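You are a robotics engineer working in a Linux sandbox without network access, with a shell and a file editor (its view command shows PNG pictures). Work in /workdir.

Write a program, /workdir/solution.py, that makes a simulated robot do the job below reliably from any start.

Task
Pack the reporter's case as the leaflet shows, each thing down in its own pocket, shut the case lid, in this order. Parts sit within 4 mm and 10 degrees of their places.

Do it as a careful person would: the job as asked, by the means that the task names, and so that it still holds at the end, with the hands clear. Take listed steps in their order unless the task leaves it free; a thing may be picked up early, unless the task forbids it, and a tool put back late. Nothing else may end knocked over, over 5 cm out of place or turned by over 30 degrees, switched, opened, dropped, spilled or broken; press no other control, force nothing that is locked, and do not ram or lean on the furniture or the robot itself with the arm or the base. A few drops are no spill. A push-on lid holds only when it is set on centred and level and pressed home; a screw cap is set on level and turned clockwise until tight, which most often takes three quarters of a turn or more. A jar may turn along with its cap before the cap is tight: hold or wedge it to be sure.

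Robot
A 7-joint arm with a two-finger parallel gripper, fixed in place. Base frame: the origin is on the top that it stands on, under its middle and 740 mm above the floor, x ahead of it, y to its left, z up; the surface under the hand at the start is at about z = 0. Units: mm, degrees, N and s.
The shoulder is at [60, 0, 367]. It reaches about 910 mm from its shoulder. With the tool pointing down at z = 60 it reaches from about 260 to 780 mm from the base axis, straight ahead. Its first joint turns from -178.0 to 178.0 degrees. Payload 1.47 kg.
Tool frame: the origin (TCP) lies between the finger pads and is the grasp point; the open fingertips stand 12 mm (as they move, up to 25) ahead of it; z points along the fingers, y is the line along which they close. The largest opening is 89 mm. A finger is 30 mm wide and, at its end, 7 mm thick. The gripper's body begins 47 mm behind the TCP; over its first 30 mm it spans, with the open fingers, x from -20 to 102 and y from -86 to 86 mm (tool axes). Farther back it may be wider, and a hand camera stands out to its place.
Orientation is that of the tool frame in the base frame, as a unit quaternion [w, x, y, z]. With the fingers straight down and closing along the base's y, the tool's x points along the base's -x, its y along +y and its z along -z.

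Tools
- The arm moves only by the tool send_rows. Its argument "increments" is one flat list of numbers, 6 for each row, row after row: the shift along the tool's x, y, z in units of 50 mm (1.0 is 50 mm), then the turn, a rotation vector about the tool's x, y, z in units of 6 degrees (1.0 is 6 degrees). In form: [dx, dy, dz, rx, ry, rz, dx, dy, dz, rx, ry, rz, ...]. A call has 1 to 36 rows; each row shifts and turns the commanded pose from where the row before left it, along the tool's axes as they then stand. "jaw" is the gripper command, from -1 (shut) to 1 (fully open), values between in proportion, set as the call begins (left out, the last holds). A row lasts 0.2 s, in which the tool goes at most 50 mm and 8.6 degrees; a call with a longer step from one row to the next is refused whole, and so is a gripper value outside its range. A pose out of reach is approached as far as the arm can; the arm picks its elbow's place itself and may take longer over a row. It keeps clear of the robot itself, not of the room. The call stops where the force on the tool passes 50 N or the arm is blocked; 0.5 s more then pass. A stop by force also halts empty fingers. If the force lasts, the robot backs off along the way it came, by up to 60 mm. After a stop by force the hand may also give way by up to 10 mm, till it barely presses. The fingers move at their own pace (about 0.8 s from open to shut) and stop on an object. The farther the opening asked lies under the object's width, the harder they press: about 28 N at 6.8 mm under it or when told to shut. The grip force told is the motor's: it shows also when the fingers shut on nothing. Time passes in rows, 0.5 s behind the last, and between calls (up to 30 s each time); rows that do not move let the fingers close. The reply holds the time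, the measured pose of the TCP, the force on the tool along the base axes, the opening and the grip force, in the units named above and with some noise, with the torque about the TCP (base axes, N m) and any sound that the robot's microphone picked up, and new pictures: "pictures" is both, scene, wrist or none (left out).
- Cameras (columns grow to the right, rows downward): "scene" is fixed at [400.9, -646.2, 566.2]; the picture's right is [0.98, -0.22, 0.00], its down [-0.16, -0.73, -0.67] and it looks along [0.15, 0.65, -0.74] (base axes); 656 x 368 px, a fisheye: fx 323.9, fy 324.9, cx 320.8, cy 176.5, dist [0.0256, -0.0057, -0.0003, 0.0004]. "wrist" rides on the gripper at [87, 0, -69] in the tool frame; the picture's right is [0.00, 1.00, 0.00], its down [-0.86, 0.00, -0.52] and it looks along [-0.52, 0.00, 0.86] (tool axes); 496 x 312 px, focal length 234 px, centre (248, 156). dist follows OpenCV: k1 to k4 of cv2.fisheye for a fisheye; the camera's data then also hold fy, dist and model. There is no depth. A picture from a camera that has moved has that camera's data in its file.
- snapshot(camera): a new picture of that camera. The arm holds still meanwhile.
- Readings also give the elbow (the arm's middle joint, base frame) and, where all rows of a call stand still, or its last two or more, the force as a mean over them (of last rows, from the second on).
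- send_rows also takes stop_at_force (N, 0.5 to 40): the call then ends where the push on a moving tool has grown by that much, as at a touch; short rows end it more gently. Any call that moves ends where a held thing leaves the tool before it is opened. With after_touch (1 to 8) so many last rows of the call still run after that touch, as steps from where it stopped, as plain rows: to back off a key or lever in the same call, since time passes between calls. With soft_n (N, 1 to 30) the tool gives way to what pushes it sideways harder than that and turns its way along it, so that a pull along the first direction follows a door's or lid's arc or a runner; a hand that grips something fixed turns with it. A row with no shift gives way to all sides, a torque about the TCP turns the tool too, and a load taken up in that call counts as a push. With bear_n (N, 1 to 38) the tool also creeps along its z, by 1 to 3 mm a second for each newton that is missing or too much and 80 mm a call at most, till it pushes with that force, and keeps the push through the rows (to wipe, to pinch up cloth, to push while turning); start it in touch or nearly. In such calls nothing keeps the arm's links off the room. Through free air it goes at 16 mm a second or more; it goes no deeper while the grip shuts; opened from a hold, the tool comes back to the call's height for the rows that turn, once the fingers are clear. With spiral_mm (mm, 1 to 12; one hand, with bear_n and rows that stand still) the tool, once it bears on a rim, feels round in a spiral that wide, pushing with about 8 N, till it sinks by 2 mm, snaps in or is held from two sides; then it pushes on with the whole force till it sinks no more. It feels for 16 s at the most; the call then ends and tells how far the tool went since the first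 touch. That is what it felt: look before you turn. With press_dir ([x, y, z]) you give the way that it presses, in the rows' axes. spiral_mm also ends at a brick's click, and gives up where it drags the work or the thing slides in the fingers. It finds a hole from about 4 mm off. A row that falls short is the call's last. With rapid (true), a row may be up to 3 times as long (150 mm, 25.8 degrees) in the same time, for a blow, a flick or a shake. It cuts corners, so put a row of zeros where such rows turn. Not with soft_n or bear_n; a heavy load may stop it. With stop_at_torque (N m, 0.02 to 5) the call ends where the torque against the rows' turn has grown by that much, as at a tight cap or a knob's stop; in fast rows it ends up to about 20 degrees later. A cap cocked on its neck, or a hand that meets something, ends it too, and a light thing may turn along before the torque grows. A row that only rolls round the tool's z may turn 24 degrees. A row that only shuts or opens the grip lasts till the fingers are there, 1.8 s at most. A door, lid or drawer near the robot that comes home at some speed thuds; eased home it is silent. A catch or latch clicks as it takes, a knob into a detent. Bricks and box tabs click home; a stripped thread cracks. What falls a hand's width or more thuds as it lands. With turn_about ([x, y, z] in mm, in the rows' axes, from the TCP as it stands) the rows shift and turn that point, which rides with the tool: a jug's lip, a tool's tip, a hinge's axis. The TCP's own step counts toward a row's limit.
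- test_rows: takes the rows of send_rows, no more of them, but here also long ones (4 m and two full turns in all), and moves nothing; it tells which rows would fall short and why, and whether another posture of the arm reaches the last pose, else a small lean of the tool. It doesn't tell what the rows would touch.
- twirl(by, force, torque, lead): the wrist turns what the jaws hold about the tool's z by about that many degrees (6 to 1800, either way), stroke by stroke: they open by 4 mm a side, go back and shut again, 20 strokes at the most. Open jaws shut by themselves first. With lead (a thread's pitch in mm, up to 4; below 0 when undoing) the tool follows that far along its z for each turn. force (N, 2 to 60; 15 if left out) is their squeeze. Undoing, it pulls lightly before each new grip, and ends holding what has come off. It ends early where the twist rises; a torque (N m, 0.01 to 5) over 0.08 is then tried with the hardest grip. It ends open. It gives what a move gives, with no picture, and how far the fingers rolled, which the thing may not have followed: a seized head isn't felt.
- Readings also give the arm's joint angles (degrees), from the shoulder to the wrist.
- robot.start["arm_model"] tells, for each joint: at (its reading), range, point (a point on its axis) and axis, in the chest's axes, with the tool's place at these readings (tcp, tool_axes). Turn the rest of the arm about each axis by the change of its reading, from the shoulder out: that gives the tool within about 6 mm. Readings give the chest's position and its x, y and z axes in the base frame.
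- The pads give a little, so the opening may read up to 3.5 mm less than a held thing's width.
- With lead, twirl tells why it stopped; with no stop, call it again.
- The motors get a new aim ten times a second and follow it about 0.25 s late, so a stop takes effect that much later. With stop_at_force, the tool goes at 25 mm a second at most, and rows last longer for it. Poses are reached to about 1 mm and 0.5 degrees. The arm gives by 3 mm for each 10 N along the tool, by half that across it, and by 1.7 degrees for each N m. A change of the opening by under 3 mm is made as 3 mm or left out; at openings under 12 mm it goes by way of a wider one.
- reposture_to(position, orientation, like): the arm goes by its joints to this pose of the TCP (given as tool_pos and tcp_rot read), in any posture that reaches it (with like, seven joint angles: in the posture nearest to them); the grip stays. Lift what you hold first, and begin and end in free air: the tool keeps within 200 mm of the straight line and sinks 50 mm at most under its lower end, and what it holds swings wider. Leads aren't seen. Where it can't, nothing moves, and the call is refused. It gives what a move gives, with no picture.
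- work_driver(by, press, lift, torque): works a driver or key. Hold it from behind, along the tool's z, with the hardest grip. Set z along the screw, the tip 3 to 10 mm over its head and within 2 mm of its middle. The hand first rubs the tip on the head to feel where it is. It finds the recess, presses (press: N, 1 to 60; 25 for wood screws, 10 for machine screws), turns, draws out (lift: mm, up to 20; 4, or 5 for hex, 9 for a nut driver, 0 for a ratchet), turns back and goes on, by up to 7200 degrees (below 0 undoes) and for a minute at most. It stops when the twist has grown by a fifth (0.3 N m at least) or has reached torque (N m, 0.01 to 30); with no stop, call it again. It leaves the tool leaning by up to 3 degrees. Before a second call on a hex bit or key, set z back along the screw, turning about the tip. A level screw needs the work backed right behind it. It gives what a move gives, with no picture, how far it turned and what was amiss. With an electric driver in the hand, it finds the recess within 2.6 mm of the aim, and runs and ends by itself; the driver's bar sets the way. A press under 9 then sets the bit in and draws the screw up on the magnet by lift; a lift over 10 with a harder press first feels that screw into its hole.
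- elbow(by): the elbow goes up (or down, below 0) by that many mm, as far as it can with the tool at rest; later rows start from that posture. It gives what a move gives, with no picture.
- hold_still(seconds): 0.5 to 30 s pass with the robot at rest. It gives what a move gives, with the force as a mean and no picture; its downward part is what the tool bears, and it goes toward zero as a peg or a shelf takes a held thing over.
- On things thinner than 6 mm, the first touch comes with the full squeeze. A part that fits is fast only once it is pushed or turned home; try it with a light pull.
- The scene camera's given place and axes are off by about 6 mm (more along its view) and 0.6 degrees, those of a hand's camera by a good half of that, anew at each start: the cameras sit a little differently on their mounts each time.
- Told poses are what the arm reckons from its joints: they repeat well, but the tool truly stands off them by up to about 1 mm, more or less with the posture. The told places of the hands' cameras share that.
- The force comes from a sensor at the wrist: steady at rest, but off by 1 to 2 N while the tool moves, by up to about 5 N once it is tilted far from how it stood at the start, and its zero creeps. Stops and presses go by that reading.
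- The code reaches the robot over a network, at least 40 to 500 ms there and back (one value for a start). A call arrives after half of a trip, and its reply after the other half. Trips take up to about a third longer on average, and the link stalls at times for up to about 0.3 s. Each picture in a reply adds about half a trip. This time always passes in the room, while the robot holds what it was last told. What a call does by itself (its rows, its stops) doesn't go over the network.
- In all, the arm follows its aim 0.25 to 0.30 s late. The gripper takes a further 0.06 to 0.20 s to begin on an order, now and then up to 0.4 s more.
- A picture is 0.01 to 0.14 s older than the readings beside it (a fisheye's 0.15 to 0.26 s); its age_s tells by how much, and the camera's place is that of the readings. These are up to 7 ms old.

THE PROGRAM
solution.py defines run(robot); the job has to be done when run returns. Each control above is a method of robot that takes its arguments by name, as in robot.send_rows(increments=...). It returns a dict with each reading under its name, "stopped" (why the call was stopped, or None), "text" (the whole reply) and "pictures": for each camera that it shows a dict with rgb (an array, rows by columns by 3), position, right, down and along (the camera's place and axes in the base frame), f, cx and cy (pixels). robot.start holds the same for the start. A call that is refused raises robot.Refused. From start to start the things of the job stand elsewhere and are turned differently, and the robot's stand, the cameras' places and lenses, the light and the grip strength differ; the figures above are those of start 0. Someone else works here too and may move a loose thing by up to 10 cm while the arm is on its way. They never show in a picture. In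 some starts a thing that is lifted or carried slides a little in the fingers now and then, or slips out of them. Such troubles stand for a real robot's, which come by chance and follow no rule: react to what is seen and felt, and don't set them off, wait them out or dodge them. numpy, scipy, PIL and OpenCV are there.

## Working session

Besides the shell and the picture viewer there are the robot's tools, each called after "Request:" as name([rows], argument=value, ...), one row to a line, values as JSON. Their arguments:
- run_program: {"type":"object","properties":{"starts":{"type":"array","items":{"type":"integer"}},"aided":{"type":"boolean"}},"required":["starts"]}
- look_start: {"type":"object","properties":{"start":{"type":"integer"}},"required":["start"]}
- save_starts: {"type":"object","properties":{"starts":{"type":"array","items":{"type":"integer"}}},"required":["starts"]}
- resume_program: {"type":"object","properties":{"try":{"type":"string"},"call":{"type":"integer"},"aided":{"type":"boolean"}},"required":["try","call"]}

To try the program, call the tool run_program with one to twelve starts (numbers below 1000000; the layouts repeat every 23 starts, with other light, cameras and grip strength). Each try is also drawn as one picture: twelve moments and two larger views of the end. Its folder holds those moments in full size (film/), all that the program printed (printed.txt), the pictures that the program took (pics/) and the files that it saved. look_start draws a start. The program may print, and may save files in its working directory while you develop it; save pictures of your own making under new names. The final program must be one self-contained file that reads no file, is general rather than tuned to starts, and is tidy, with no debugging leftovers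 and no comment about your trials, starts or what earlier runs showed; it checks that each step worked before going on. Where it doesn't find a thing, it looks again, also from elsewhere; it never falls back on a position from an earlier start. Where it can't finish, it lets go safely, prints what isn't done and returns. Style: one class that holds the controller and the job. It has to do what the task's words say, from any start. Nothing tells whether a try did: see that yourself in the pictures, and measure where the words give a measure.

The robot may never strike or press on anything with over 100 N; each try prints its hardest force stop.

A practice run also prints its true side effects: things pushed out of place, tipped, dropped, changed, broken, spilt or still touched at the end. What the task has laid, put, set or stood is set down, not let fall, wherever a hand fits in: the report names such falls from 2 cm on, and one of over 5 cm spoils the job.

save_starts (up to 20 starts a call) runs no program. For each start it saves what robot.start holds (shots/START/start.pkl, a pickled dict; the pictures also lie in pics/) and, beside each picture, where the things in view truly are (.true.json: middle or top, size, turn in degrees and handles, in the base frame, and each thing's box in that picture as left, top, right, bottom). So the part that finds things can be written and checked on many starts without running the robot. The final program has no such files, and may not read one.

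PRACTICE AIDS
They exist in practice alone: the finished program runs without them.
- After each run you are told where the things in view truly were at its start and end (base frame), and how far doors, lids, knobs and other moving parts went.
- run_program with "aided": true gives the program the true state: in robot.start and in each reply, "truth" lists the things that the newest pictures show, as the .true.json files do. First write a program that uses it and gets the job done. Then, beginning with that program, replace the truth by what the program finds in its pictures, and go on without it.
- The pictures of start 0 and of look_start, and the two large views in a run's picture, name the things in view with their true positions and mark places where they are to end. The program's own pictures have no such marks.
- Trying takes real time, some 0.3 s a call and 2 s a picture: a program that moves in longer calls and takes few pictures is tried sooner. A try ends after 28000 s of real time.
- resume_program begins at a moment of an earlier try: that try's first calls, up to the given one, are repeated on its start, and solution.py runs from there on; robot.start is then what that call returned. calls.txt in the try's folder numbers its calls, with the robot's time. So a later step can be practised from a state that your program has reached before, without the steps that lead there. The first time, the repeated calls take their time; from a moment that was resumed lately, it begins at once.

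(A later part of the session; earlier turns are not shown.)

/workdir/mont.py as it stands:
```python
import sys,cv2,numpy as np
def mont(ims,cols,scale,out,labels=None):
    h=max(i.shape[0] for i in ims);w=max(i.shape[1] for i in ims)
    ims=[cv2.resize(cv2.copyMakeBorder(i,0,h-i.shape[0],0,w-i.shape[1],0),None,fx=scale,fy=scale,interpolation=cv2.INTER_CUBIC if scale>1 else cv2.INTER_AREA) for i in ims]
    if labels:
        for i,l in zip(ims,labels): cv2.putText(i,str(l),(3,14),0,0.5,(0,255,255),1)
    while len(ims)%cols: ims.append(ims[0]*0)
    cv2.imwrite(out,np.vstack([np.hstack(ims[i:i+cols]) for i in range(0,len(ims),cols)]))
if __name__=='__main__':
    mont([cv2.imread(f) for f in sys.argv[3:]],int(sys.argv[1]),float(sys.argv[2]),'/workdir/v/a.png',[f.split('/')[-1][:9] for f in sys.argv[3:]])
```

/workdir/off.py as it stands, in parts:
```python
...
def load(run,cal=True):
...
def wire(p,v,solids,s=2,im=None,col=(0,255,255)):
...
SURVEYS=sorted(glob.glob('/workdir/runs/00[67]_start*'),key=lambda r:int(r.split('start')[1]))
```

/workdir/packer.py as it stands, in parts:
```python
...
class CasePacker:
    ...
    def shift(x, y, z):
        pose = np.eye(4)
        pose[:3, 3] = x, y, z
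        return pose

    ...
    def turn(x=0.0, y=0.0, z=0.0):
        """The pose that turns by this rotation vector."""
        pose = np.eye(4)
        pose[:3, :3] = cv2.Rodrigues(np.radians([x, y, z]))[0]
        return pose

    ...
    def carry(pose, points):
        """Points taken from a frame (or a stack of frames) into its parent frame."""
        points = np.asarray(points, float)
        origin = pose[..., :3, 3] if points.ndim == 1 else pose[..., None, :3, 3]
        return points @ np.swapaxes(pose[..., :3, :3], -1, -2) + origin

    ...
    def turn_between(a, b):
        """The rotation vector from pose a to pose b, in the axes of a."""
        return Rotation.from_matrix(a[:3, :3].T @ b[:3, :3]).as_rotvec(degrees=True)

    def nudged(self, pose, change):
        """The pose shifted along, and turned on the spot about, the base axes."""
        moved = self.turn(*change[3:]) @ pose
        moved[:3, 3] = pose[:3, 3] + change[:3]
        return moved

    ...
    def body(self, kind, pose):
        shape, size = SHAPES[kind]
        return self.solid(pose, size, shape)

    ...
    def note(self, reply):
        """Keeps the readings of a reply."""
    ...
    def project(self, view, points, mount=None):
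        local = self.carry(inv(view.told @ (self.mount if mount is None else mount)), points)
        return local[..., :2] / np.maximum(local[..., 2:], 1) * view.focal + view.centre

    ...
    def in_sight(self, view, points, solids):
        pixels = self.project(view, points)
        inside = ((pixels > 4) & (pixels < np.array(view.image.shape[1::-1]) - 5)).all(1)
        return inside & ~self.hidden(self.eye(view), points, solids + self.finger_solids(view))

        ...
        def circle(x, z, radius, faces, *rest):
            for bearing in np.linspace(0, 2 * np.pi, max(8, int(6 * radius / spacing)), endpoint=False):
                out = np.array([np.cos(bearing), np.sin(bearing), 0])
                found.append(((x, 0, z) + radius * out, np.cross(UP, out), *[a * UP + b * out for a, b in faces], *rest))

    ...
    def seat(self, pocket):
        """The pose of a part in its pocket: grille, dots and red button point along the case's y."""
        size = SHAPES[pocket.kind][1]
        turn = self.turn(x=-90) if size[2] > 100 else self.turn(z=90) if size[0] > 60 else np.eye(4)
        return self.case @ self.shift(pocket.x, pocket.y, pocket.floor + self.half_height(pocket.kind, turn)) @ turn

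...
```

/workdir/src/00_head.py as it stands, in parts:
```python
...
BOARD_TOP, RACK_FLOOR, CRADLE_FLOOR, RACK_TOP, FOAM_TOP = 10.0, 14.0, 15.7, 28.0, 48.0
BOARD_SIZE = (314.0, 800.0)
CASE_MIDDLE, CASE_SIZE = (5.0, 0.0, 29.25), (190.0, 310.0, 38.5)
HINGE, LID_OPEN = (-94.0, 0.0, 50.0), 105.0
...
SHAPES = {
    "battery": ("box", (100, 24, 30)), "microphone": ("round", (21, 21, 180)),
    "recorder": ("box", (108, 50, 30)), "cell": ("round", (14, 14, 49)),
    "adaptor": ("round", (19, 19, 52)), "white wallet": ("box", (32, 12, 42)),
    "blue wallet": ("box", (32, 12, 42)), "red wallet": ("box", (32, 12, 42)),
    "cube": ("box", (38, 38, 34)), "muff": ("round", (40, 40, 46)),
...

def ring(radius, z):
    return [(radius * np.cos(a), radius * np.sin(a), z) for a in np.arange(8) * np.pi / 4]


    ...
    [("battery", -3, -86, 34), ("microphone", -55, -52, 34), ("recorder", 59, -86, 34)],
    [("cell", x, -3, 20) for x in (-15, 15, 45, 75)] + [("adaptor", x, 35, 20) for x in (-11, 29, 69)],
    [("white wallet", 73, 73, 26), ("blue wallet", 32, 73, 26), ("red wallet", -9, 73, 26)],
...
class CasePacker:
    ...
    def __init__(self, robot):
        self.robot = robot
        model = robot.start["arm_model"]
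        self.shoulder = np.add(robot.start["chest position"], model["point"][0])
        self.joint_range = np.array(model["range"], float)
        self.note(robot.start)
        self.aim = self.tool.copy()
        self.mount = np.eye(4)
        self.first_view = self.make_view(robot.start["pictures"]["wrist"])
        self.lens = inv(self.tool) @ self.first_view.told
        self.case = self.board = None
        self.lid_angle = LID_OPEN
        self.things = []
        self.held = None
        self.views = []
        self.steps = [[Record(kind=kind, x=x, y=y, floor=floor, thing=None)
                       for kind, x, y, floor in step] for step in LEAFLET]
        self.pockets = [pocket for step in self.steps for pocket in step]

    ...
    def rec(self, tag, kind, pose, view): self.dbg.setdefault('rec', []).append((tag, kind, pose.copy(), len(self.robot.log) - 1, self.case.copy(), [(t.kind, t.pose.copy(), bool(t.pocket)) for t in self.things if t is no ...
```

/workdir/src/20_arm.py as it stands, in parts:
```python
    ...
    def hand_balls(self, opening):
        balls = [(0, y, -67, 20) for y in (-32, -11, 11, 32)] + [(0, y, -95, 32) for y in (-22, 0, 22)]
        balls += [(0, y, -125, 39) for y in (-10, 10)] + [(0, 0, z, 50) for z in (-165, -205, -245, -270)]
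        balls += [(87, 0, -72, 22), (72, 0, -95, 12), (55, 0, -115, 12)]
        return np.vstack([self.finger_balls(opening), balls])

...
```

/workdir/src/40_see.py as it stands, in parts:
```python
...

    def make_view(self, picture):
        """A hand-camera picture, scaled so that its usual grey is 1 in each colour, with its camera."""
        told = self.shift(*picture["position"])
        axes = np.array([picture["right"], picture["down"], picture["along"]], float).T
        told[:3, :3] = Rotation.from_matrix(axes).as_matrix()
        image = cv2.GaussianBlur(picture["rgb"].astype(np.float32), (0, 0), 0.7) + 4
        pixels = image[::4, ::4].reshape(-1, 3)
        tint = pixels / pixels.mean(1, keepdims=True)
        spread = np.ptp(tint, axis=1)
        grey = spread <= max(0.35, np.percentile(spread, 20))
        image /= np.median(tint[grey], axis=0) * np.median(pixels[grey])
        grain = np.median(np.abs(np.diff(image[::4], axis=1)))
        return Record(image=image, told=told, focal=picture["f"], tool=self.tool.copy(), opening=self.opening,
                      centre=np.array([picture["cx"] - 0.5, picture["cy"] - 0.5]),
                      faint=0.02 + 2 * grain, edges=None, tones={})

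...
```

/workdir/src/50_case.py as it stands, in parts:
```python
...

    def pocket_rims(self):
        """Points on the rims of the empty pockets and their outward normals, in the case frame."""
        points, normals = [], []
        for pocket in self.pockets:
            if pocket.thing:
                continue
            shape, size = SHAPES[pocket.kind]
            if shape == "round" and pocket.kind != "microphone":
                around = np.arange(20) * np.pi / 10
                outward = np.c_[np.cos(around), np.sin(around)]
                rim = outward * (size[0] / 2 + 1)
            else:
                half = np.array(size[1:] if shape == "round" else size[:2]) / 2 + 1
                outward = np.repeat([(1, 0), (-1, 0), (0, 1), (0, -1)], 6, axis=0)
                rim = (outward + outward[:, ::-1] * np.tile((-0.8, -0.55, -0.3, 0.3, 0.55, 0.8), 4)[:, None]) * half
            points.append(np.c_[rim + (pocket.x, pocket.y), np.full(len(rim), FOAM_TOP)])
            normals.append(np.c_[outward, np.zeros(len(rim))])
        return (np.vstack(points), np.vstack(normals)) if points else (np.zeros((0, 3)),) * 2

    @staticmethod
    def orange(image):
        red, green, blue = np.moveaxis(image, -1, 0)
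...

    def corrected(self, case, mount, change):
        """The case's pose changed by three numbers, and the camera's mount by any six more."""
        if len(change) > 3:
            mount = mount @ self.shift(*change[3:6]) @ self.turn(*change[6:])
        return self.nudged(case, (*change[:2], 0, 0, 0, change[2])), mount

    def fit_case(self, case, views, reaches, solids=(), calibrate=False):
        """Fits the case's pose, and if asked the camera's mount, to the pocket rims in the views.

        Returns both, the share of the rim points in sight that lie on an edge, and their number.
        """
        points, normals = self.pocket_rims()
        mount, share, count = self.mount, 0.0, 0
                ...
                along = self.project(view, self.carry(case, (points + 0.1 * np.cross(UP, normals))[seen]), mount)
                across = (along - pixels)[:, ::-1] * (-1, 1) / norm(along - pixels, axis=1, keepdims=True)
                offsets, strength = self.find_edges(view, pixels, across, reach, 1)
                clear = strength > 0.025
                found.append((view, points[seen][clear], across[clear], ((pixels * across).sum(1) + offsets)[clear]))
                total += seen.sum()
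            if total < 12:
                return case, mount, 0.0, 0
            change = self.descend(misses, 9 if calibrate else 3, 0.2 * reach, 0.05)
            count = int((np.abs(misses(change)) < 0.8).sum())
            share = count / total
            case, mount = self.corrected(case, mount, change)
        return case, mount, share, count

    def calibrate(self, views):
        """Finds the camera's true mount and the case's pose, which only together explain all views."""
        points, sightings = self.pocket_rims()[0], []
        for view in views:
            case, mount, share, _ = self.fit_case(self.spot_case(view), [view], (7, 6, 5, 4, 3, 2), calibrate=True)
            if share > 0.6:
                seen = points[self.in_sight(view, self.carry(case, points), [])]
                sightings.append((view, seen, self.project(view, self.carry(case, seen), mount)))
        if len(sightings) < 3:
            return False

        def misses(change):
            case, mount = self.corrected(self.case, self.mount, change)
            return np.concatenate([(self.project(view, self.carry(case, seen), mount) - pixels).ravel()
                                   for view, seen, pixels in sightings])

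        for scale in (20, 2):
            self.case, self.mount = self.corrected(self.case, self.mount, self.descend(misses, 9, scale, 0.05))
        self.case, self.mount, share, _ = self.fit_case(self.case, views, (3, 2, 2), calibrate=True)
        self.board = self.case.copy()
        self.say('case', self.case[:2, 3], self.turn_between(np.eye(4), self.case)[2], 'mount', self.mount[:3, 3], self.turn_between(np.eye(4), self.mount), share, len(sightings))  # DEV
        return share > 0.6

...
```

View /workdir/v/a.png

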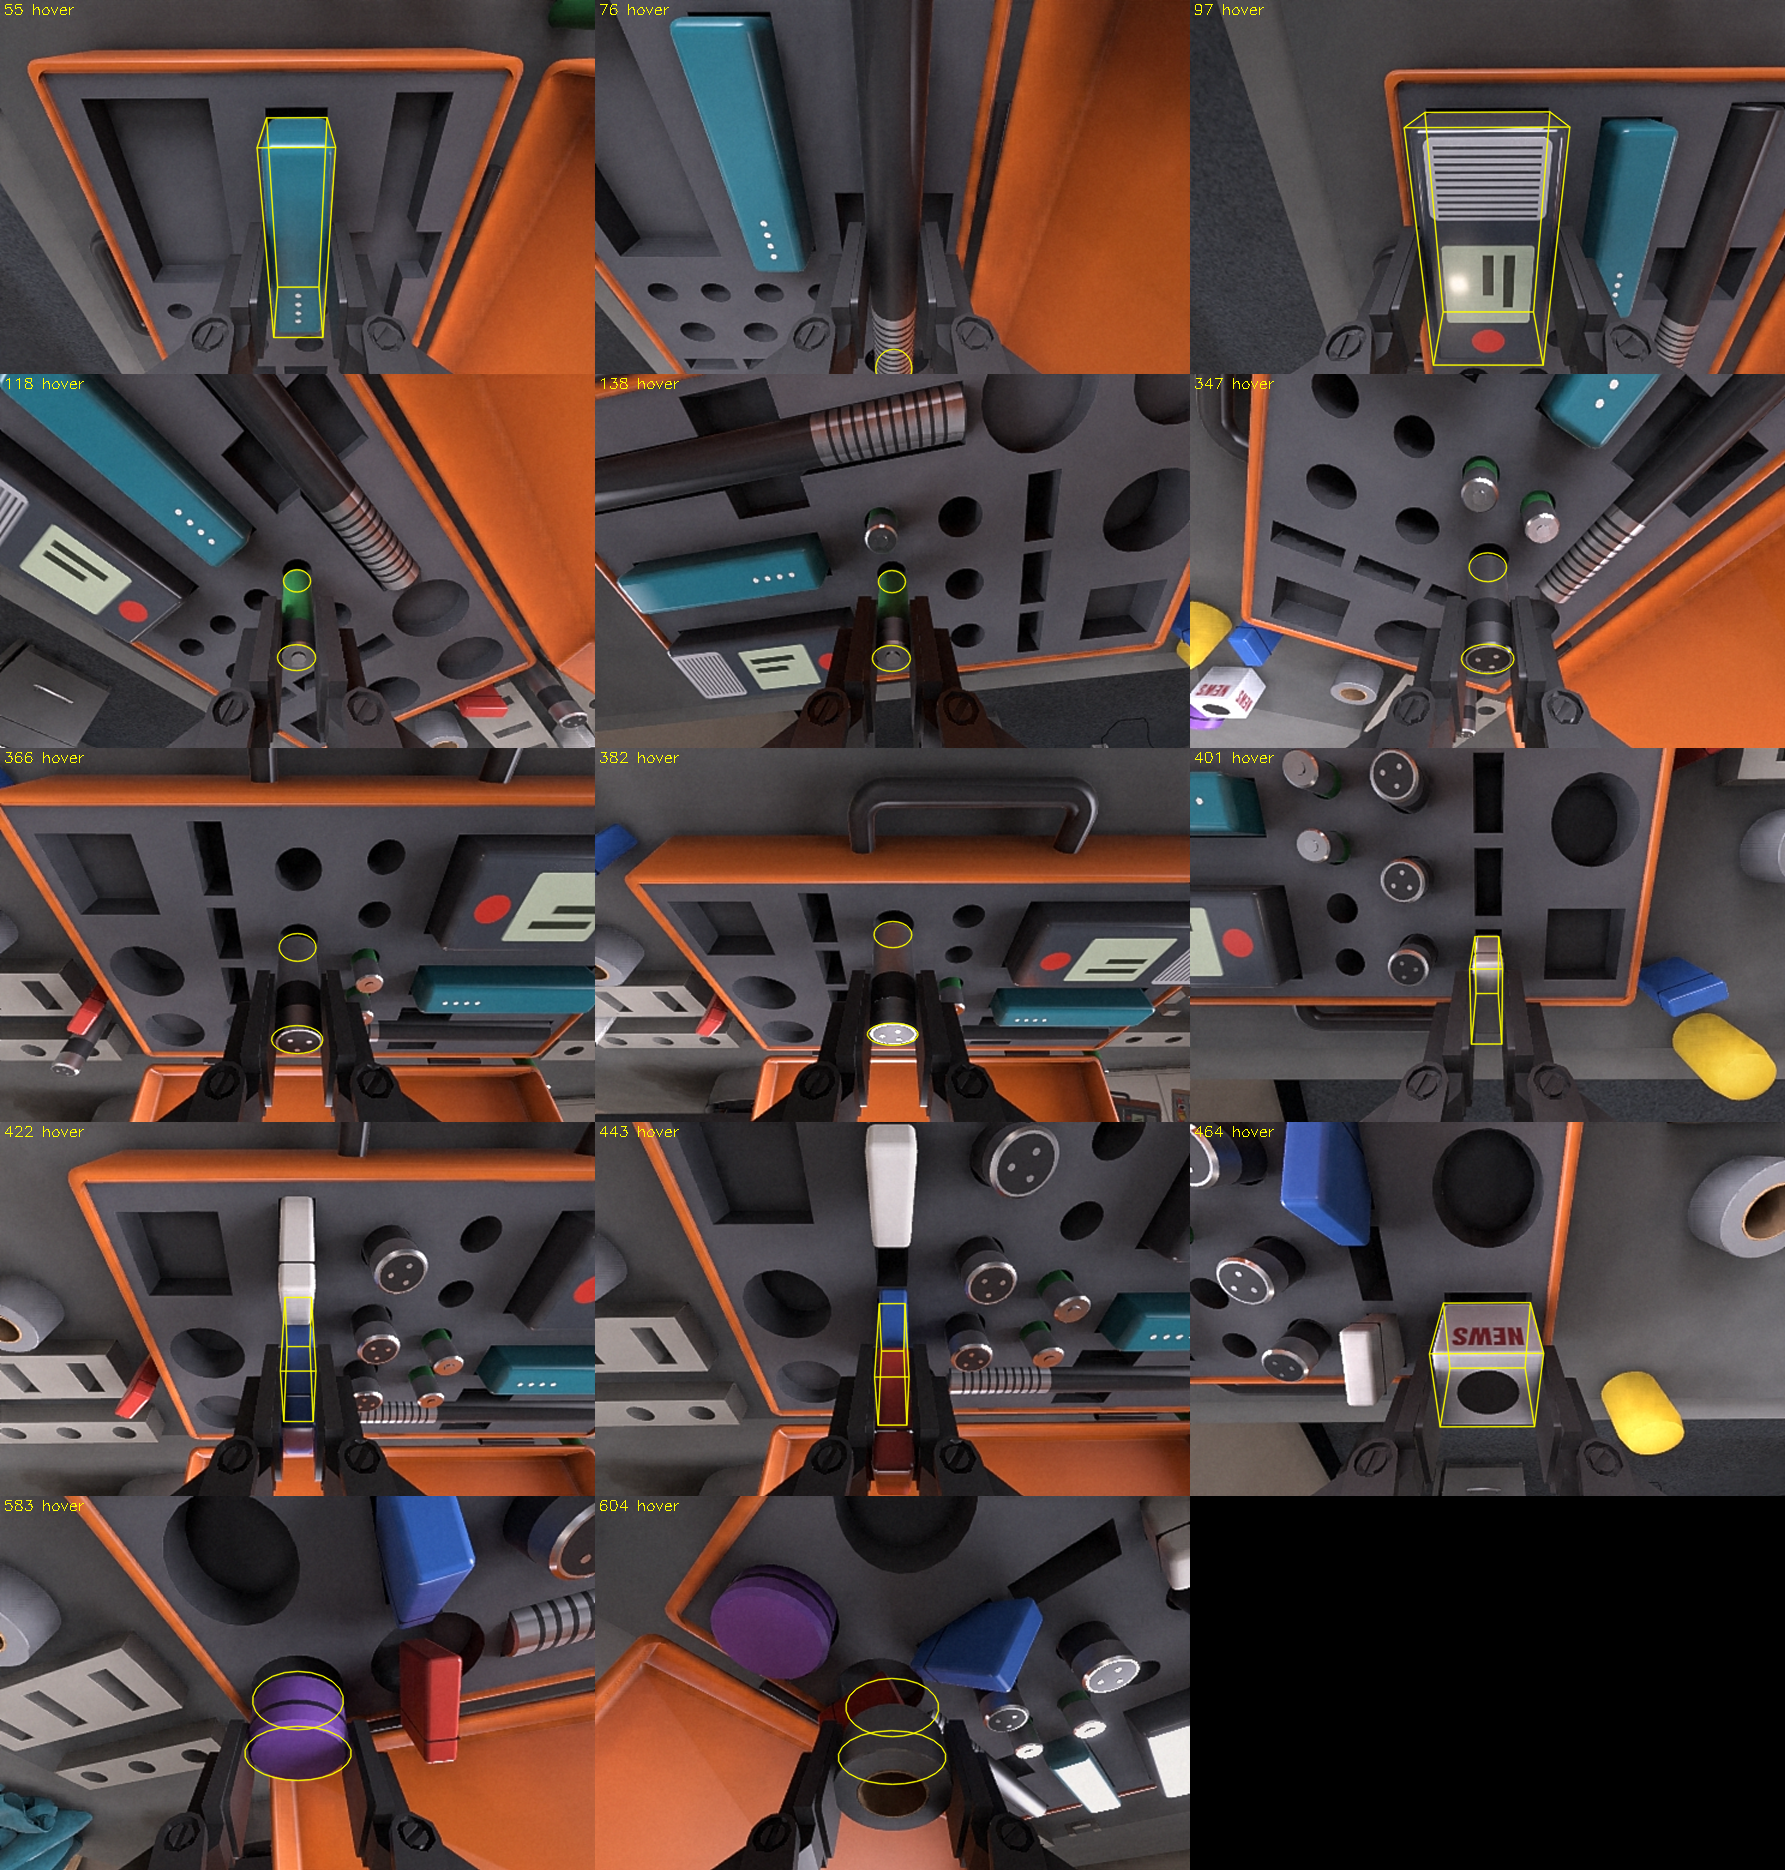

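```bash
cd /workdir && export OMP_NUM_THREADS=1 && python3 - <<'E'
import re
def sub(f,a,b,n=1):
    s=open(f).read(); assert a in s,(f,a); open(f,'w').write(s.replace(a,b) if n==0 else s.replace(a,b,n))
sub('src/00_head.py','("cell", x, -3, 20)','("cell", x, -3, 18)')
sub('src/00_head.py','("adaptor", x, 35, 20)','("adaptor", x, 35, 18)')
sub('src/20_arm.py','''        balls += [(87, 0, -72, 22), (72, 0, -95, 12), (55, 0, -115, 12)]
''','''        balls += [(x, y, -56, 8) for x in (-13, 24) for y in (-39, -13, 13, 39)] + [(0, y, -170, 13) for y in (-46, 46)]
        balls += [(-50, y, z, 8) for y in (-10, 10) for z in (-96, -108, -120)]
        balls += [(92, 0, -76, 22), (72, 0, -95, 12), (55, 0, -115, 12)]
''')
sub('src/00_head.py','''        self.first_view = self.make_view(robot.start["pictures"]["wrist"])
        self.lens = inv(self.tool) @ self.first_view.told
''','''        self.lens = inv(self.tool) @ self.camera_pose(robot.start["pictures"]["wrist"])
        self.first_view = self.make_view(robot.start["pictures"]["wrist"])
''')
sub('src/40_see.py','''    def make_view(self, picture):
        """A hand-camera picture, scaled so that its usual grey is 1 in each colour, with its camera."""
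        told = self.shift(*picture["position"])
        axes = np.array([picture["right"], picture["down"], picture["along"]], float).T
        told[:3, :3] = Rotation.from_matrix(axes).as_matrix()
''','''    def camera_pose(self, picture):
        pose = self.shift(*picture["position"])
        axes = np.array([picture["right"], picture["down"], picture["along"]], float).T
        pose[:3, :3] = Rotation.from_matrix(axes).as_matrix()
        return pose

    def make_view(self, picture):
        """A hand-camera picture, scaled so that its usual grey is 1 in each colour, with its camera."""
''')
sub('src/40_see.py','''        return Record(image=image, told=told, focal=picture["f"], tool=self.tool.copy(), opening=self.opening,
                      centre=np.array([picture["cx"] - 0.5, picture["cy"] - 0.5]),
''','''        return Record(image=image, told=self.tool @ self.lens, tool=self.tool.copy(), opening=self.opening,
                      focal=picture["f"], centre=np.array([picture["cx"] - 0.5, picture["cy"] - 0.5]),
''')
E
cat > ed.py <<'E'
def sub(f,a,b,n=1):
    s=open('/workdir/src/'+f).read(); assert a in s,(f,a); open('/workdir/src/'+f,'w').write(s.replace(a,b) if n==0 else s.replace(a,b,n))
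E
cat > t_x.py <<'E'
from off import *
for r in SURVEYS[:6]+['runs/008_start3']:
    p,V,T=load(r)
    L=[inv(v.tool)@p.camera_pose(p.log[v.i][2]['pictures']['wrist']) for v in V]
    print(r[-8:],p.lens[:3,3].round(2),np.mean([l[:3,3] for l in L],0).round(2),np.std([l[:3,3] for l in L],0).round(2),np.std([p.turn_between(p.lens,l) for l in L],0).round(3), p.log[V[2].i][2]['tcp_rot'], p.log[V[2].i][2]['pictures']['wrist']['right'])
E
python3 t_x.py
```

```text
7_start0 [ 87.   0. -70.] [ 86.91  -0.01 -69.83] [0.12 0.17 0.13] [0.052 0.065 0.034] [-0.002, 0.793, 0.609, 0.0] [ 0.9667 -0.2561 -0.0023]
7_start1 [ 86.7   0.1 -69.8] [ 86.77   0.09 -69.71] [0.22 0.19 0.18] [0.078 0.064 0.05 ] [0.0, 0.792, 0.61, 0.002] [ 0.9666 -0.2562  0.0008]
7_start2 [ 86.6  -0.3 -69.8] [ 86.74  -0.05 -69.81] [0.25 0.21 0.23] [0.049 0.033 0.043] [-0.001, 0.136, 0.991, 0.001] [0.2696 0.963  0.0024]
7_start3 [ 86.7    0.07 -69.8 ] [ 86.87  -0.09 -70.  ] [0.2  0.23 0.13] [0.05  0.048 0.051] [-0.001, 0.793, 0.609, -0.001] [ 0.9667 -0.2559 -0.0031]
7_start4 [ 86.7   0.3 -70. ] [ 86.78  -0.01 -69.76] [0.17 0.2  0.16] [0.054 0.073 0.035] [0.0, 0.502, 0.865, -0.001] [ 0.8679  0.4967 -0.0018]
7_start5 [ 86.6   -0.14 -70.1 ] [ 86.88   0.01 -69.83] [0.23 0.25 0.13] [0.047 0.047 0.039] [-0.001, 0.133, 0.991, -0.002] [ 0.2637  0.9646 -0.0046]
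8_start3 [ 86.7    0.07 -69.8 ] [ 86.58  -0.07 -69.97] [0.21 0.3  0.19] [0.053 0.05  0.052] [0.001, 1.0, 0.002, 0.001] [ 0.0038 -1.      0.0009]
```

```bash
cd /workdir && export OMP_NUM_THREADS=1 && python3 - <<'E'
from ed import sub
sub('00_head.py','''CASE_MIDDLE, CASE_SIZE = (5.0, 0.0, 29.25), (190.0, 310.0, 38.5)''','''CASE_MIDDLE, CASE_SIZE, CASE_WALL = (5.0, 0.0, 29.25), (190.0, 310.0, 38.5), 4.0''')
s=open('src/50_case.py').read()
a=s.index('    def pocket_rims'); b=s.index('    @staticmethod\n    def orange')
s=s[:a]+'''    def rims(self):
        """Points on the rims of the case and of its empty pockets, and their outward normals, in the case frame."""
        def rectangle(half, count):
            outward = np.repeat([(1, 0, 0), (-1, 0, 0), (0, 1, 0), (0, -1, 0)], count, axis=0)
            along = outward[:, (1, 0, 2)] * np.tile(np.linspace(-0.82, 0.82, count), 4)[:, None]
            return (outward + along) * (*half, 0), outward

        rim, outward = rectangle(np.divide(CASE_SIZE[:2], 2) - CASE_WALL, 12)
        points, normals = [rim + (*CASE_MIDDLE[:2], FOAM_TOP + 1)], [outward]
        for pocket in self.pockets:
            shape, size = SHAPES[pocket.kind]
            if pocket.thing:
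                continue
            if shape == "round" and pocket.kind != "microphone":
                rim, outward = np.array(ring(size[0] / 2 + 1, 0, 20)), ring(1, 0, 20)
            else:
                rim, outward = rectangle(np.divide(size[1:] if shape == "round" else size[:2], 2) + 1, 6)
            points.append(rim + (pocket.x, pocket.y, FOAM_TOP))
            normals.append(outward)
        return np.vstack(points), np.vstack(normals)

'''+s[b:]
s=s.replace('pocket_rims','rims')
a=s.index('    def corrected'); b=s.index('        points, normals = self.rims()\n        mount, share')
s=s[:a]+'''    def corrected(self, case, mount, change):
        """The case's pose changed by (x, y, heading), and then either its height or the camera's mount."""
        if len(change) > 4:
            mount = mount @ self.shift(*change[3:6]) @ self.turn(*change[6:])
        return self.nudged(case, (*change[:2], change[3] if len(change) == 4 else 0, 0, 0, change[2])), mount

    def fit_case(self, case, views, reaches, solids=(), unknowns=3):
        """Fits the case's pose, and with nine unknowns the camera's mount, to the rims in the views.

        Returns both, the share of the rim points in sight that lie on an edge, and their number.
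        """
'''+s[b:]
s=s.replace('9 if calibrate else 3','unknowns').replace('calibrate=True','unknowns=9')
open('src/50_case.py','w').write(s)
sub('00_head.py','''def ring(radius, z):
    return [(radius * np.cos(a), radius * np.sin(a), z) for a in np.arange(8) * np.pi / 4]''','''def ring(radius, z, count=8):
    return [(radius * np.cos(a), radius * np.sin(a), z) for a in np.arange(count) * 2 * np.pi / count]''')
E
cat > t_x.py <<'E'
from off import *
r='runs/008_start3'
p,V,T=load(r);R={x[3]:x for x in pickle.load(open(r+'/rec.pkl','rb'))}
c0=p.case.copy();m0=p.mount.copy()
p.calibrate(V[:4]);print(c0[:3,3],m0[:3,3])
V={v.i:v for v in V}
full=p.rims
for i,x in R.items():
    if x[0] not in('hover','high'):continue
    v=V[i];p.note(p.log[i][2])
    so=[p.body(k,q) for k,q,_ in x[5]]+[p.body(x[1],x[2])]
    for pk in p.pockets: pk.thing=any(inp and norm(q[:3,3]-p.seat(pk)[:3,3])<5 for k,q,inp in x[5]) or None
    at=p.carry(inv(p.case),x[2][:3,3]);s='%3d %5s %-12s'%(i,x[0],x[1])
    for sel,u in((slice(48,None),3),(slice(0,48),3),(slice(None),3),(slice(None),4)):
        p.rims=lambda:[a[sel] for a in full()]
        c,_,sh,n=p.fit_case(p.case,[v],(4,3,2,2),so,u)
        d=v.tool[:3,:3].T@(p.carry(c,at)-p.carry(p.case,at))
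        s+=' | %5.1f %5.1f %5.1f %4.1f %.2f %3d'%(*d,p.turn_between(p.case,c)[2],sh,n)
    print(s)
E
python3 t_x.py
```

```text
[0] case [384.9, -235.02] -0.06 mount [0.58, -0.46, 6.89] [0.14, -0.33, 0.2] 0.85 4
[ 384.71920077 -234.59217399    0.        ] [ 0.85916443 -0.86955113  6.9290045 ]
 52  high battery      |   0.1   0.2   0.0  0.1 0.53  40 |   1.1   0.4   0.0  0.6 0.75  18 |   0.1   0.2   0.0  0.0 0.60  60 |   0.2   0.2  -0.1  0.0 0.60  60
 55 hover battery      |   0.2   0.2   0.0  0.1 0.41  25 |   1.0   0.7   0.0  0.7 0.67  14 |   0.2   0.4   0.0  0.0 0.48  39 |   0.2   0.4   0.2  0.0 0.48  39
 71  high microphone   |   0.3   0.5   0.0  0.0 0.91  67 |   0.0   0.0   0.0  0.0 0.00   0 |   0.3   0.5   0.0  0.1 0.87  74 |  -0.3   0.5   0.4 -0.1 0.91  77
 76 hover microphone   |  -0.9  -0.1   0.0 -0.2 0.88  30 |   0.0   0.0   0.0  0.0 0.00   0 |  -1.8   0.3   0.0 -0.6 0.75  30 |  -0.3   0.8  -0.6 -0.3 0.78  31
 92  high recorder     |   0.0   0.0   0.0  0.0 0.00   0 |   1.8   0.4   0.2 -0.0 1.00  17 |   1.8   0.4   0.2 -0.0 0.74  17 |   1.9  -0.3  -0.5 -0.0 0.78  18
 97 hover recorder     |   0.0   0.0   0.0  0.0 0.00   0 |   1.5   0.6   0.2 -0.1 0.93  13 |   1.5   0.6   0.2 -0.1 0.62  13 |   1.6   0.3  -0.2 -0.1 0.67  14
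113  high cell         |   0.3  -0.3   0.0  0.0 1.00 161 |   1.8  -1.5   0.0 -0.2 0.88  15 |   0.3  -0.3   0.0  0.0 0.97 173 |   0.1  -0.3   0.3  0.0 0.97 173
118 hover cell         |   0.2   0.2  -0.0  0.0 1.00 119 |   1.8  -1.4   0.0 -0.2 0.00   0 |   0.2   0.2  -0.0 -0.0 0.98 128 |   0.0   0.2   0.3 -0.0 0.98 128
134  high cell         |   0.4  -0.4   0.0 -0.0 0.99 218 |  -0.6  -1.4  -0.0 -0.5 0.71  17 |   0.4  -0.4   0.0 -0.1 0.91 223 |   0.3  -0.2   0.4 -0.1 0.92 224
138 hover cell         |   0.2  -0.3   0.0 -0.0 0.99 193 |   0.0   0.0   0.0  0.0 0.00   0 |   0.2  -0.3   0.0 -0.0 0.96 194 |   0.2  -0.2   0.2 -0.0 0.96 194
344  high adaptor      |  -0.6   0.4   0.1 -0.3 1.00 202 |   0.4   1.0  -0.0 -0.4 0.81  17 |  -0.6   0.4   0.1 -0.3 0.96 214 |  -0.6   0.4   0.0 -0.3 0.95 212
347 hover adaptor      |  -0.7   0.4   0.1 -0.3 1.00 186 |   0.8   1.2  -0.1 -0.2 0.78  14 |  -0.7   0.4   0.1 -0.3 0.96 195 |  -0.6   0.4   0.0 -0.3 0.96 196
363  high adaptor      |  -0.3  -0.2   0.0 -0.4 0.99 217 |   0.2   0.5  -0.0 -0.3 0.82  28 |  -0.2  -0.1   0.0 -0.3 0.92 233 |  -0.2  -0.1  -0.0 -0.3 0.92 234
366 hover adaptor      |  -0.2  -0.3   0.0 -0.3 0.98 186 |   0.2   0.7  -0.0 -0.1 0.91  20 |  -0.2  -0.3   0.0 -0.3 0.90 190 |  -0.2  -0.3   0.0 -0.3 0.90 190
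379  high adaptor      |  -0.3   0.1   0.1 -0.4 0.99 188 |  -0.1   0.9   0.0 -0.3 0.94  32 |  -0.3   0.1   0.1 -0.3 0.96 213 |  -0.3   0.1   0.2 -0.3 0.96 213
382 hover adaptor      |  -0.3   0.1   0.1 -0.3 0.99 148 |   0.0   1.1  -0.0 -0.3 0.91  20 |  -0.2   0.1   0.1 -0.3 0.94 162 |  -0.2   0.0   0.1 -0.3 0.94 162
398  high white wallet |   0.7   0.1   0.2 -0.3 0.99 142 |   0.7  -0.2   0.2 -0.1 0.89  17 |   0.7   0.0   0.2 -0.3 0.98 159 |   0.6   0.0   0.3 -0.3 0.98 159
401 hover white wallet |   0.5   0.2   0.1 -0.3 0.99 131 |   0.1  -0.1   0.0 -0.1 0.87  13 |   0.5   0.2   0.1 -0.3 0.95 140 |   0.5   0.2   0.1 -0.3 0.95 139
417  high blue wallet  |  -0.1  -0.2   0.0 -0.3 0.93  97 |   0.3   0.4  -0.0 -0.5 0.90  26 |  -0.0  -0.1   0.0 -0.3 0.89 118 |  -0.1  -0.1   0.3 -0.3 0.86 115
422 hover blue wallet  |   0.2  -0.2  -0.0 -0.4 1.00  89 |   0.7   0.7  -0.1 -0.5 0.79  15 |   0.2  -0.1  -0.0 -0.4 0.86  93 |   0.1  -0.1   0.3 -0.4 0.87  94
438  high red wallet   |  -0.0  -0.4   0.0 -0.3 0.91  87 |  -1.5   0.2   0.2 -0.4 1.00  19 |  -0.0  -0.3   0.0 -0.3 0.85  98 |  -0.1  -0.3   0.3 -0.3 0.87 100
443 hover red wallet   |   0.2  -0.6  -0.0 -0.2 0.96  76 |   2.8   0.1  -0.3 -0.3 1.00  15 |   0.2  -0.6  -0.0 -0.2 0.86  81 |   0.1  -0.5   0.2 -0.2 0.89  84
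459  high cube         |   0.1  -0.3   0.0 -0.3 1.00  72 |   0.0   0.0   0.0  0.0 0.00   0 |   0.1  -0.3   0.0 -0.3 0.98  80 |   0.2  -0.2  -0.3 -0.3 0.98  80
464 hover cube         |   0.1   0.3   0.0 -0.3 1.00  53 |   0.0   0.0   0.0  0.0 0.00   0 |   0.1   0.3   0.0 -0.3 0.95  60 |   0.2   0.3  -0.1 -0.3 0.95  60
578  high pod          |   0.2  -0.7  -0.1 -0.4 0.92  44 |   1.2  -0.4  -0.3 -0.2 0.92  12 |   0.3  -0.7  -0.1 -0.5 0.85  53 |   0.2  -0.6   0.5 -0.3 0.85  53
583 hover pod          |   0.2  -0.5  -0.1 -0.4 0.91  40 |   0.0   0.0   0.0  0.0 0.00   0 |   0.2  -0.5  -0.1 -0.4 0.75  41 |   0.2  -0.5  -0.0 -0.4 0.75  41
599  high tape         |   0.8  -0.6  -0.2 -0.4 0.85  33 |   0.0   0.0   0.0  0.0 0.00   0 |   0.8  -0.6  -0.2 -0.4 0.85  39 |   0.8  -0.5   0.2 -0.4 0.80  37
604 hover tape         |   0.3  -0.5  -0.1 -0.4 0.71  20 |   0.0   0.0   0.0  0.0 0.00   0 |   0.3  -0.3  -0.1 -0.3 0.74  26 |   0.2  -0.4   0.4 -0.4 0.79  27
```

```bash
cd /workdir && export OMP_NUM_THREADS=1 && cat > t_x.py <<'E'
from off import *
r='runs/008_start3'
p,V,T=load(r);R={x[3]:x for x in pickle.load(open(r+'/rec.pkl','rb'))}
p.calibrate(V[:4])
V={v.i:v for v in V};ims=[]
for i in (52,71,92,599):
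    x=R[i];v=V[i];p.note(p.log[i][2])
    so=[p.body(k,q) for k,q,_ in x[5]]+[p.body(x[1],x[2])]
    for pk in p.pockets: pk.thing=any(inp and norm(q[:3,3]-p.seat(pk)[:3,3])<5 for k,q,inp in x[5]) or None
    im=wire(p,v,[],2);P=p.carry(p.case,p.rims()[0]);s=p.in_sight(v,P,so)
    for u,k in zip((p.project(v,P)+.5)*2-.5,s): cv2.circle(im,tuple(np.round(u*16).astype(int)),20,(0,255,0) if k else (0,0,255),-1,cv2.LINE_AA,4)
    ims.append(im)
mont(ims,2,1,'v/a.png')
E
python3 t_x.py
```

```text
[0] case [384.9, -235.02] -0.06 mount [0.58, -0.46, 6.89] [0.14, -0.33, 0.2] 0.85 4
```

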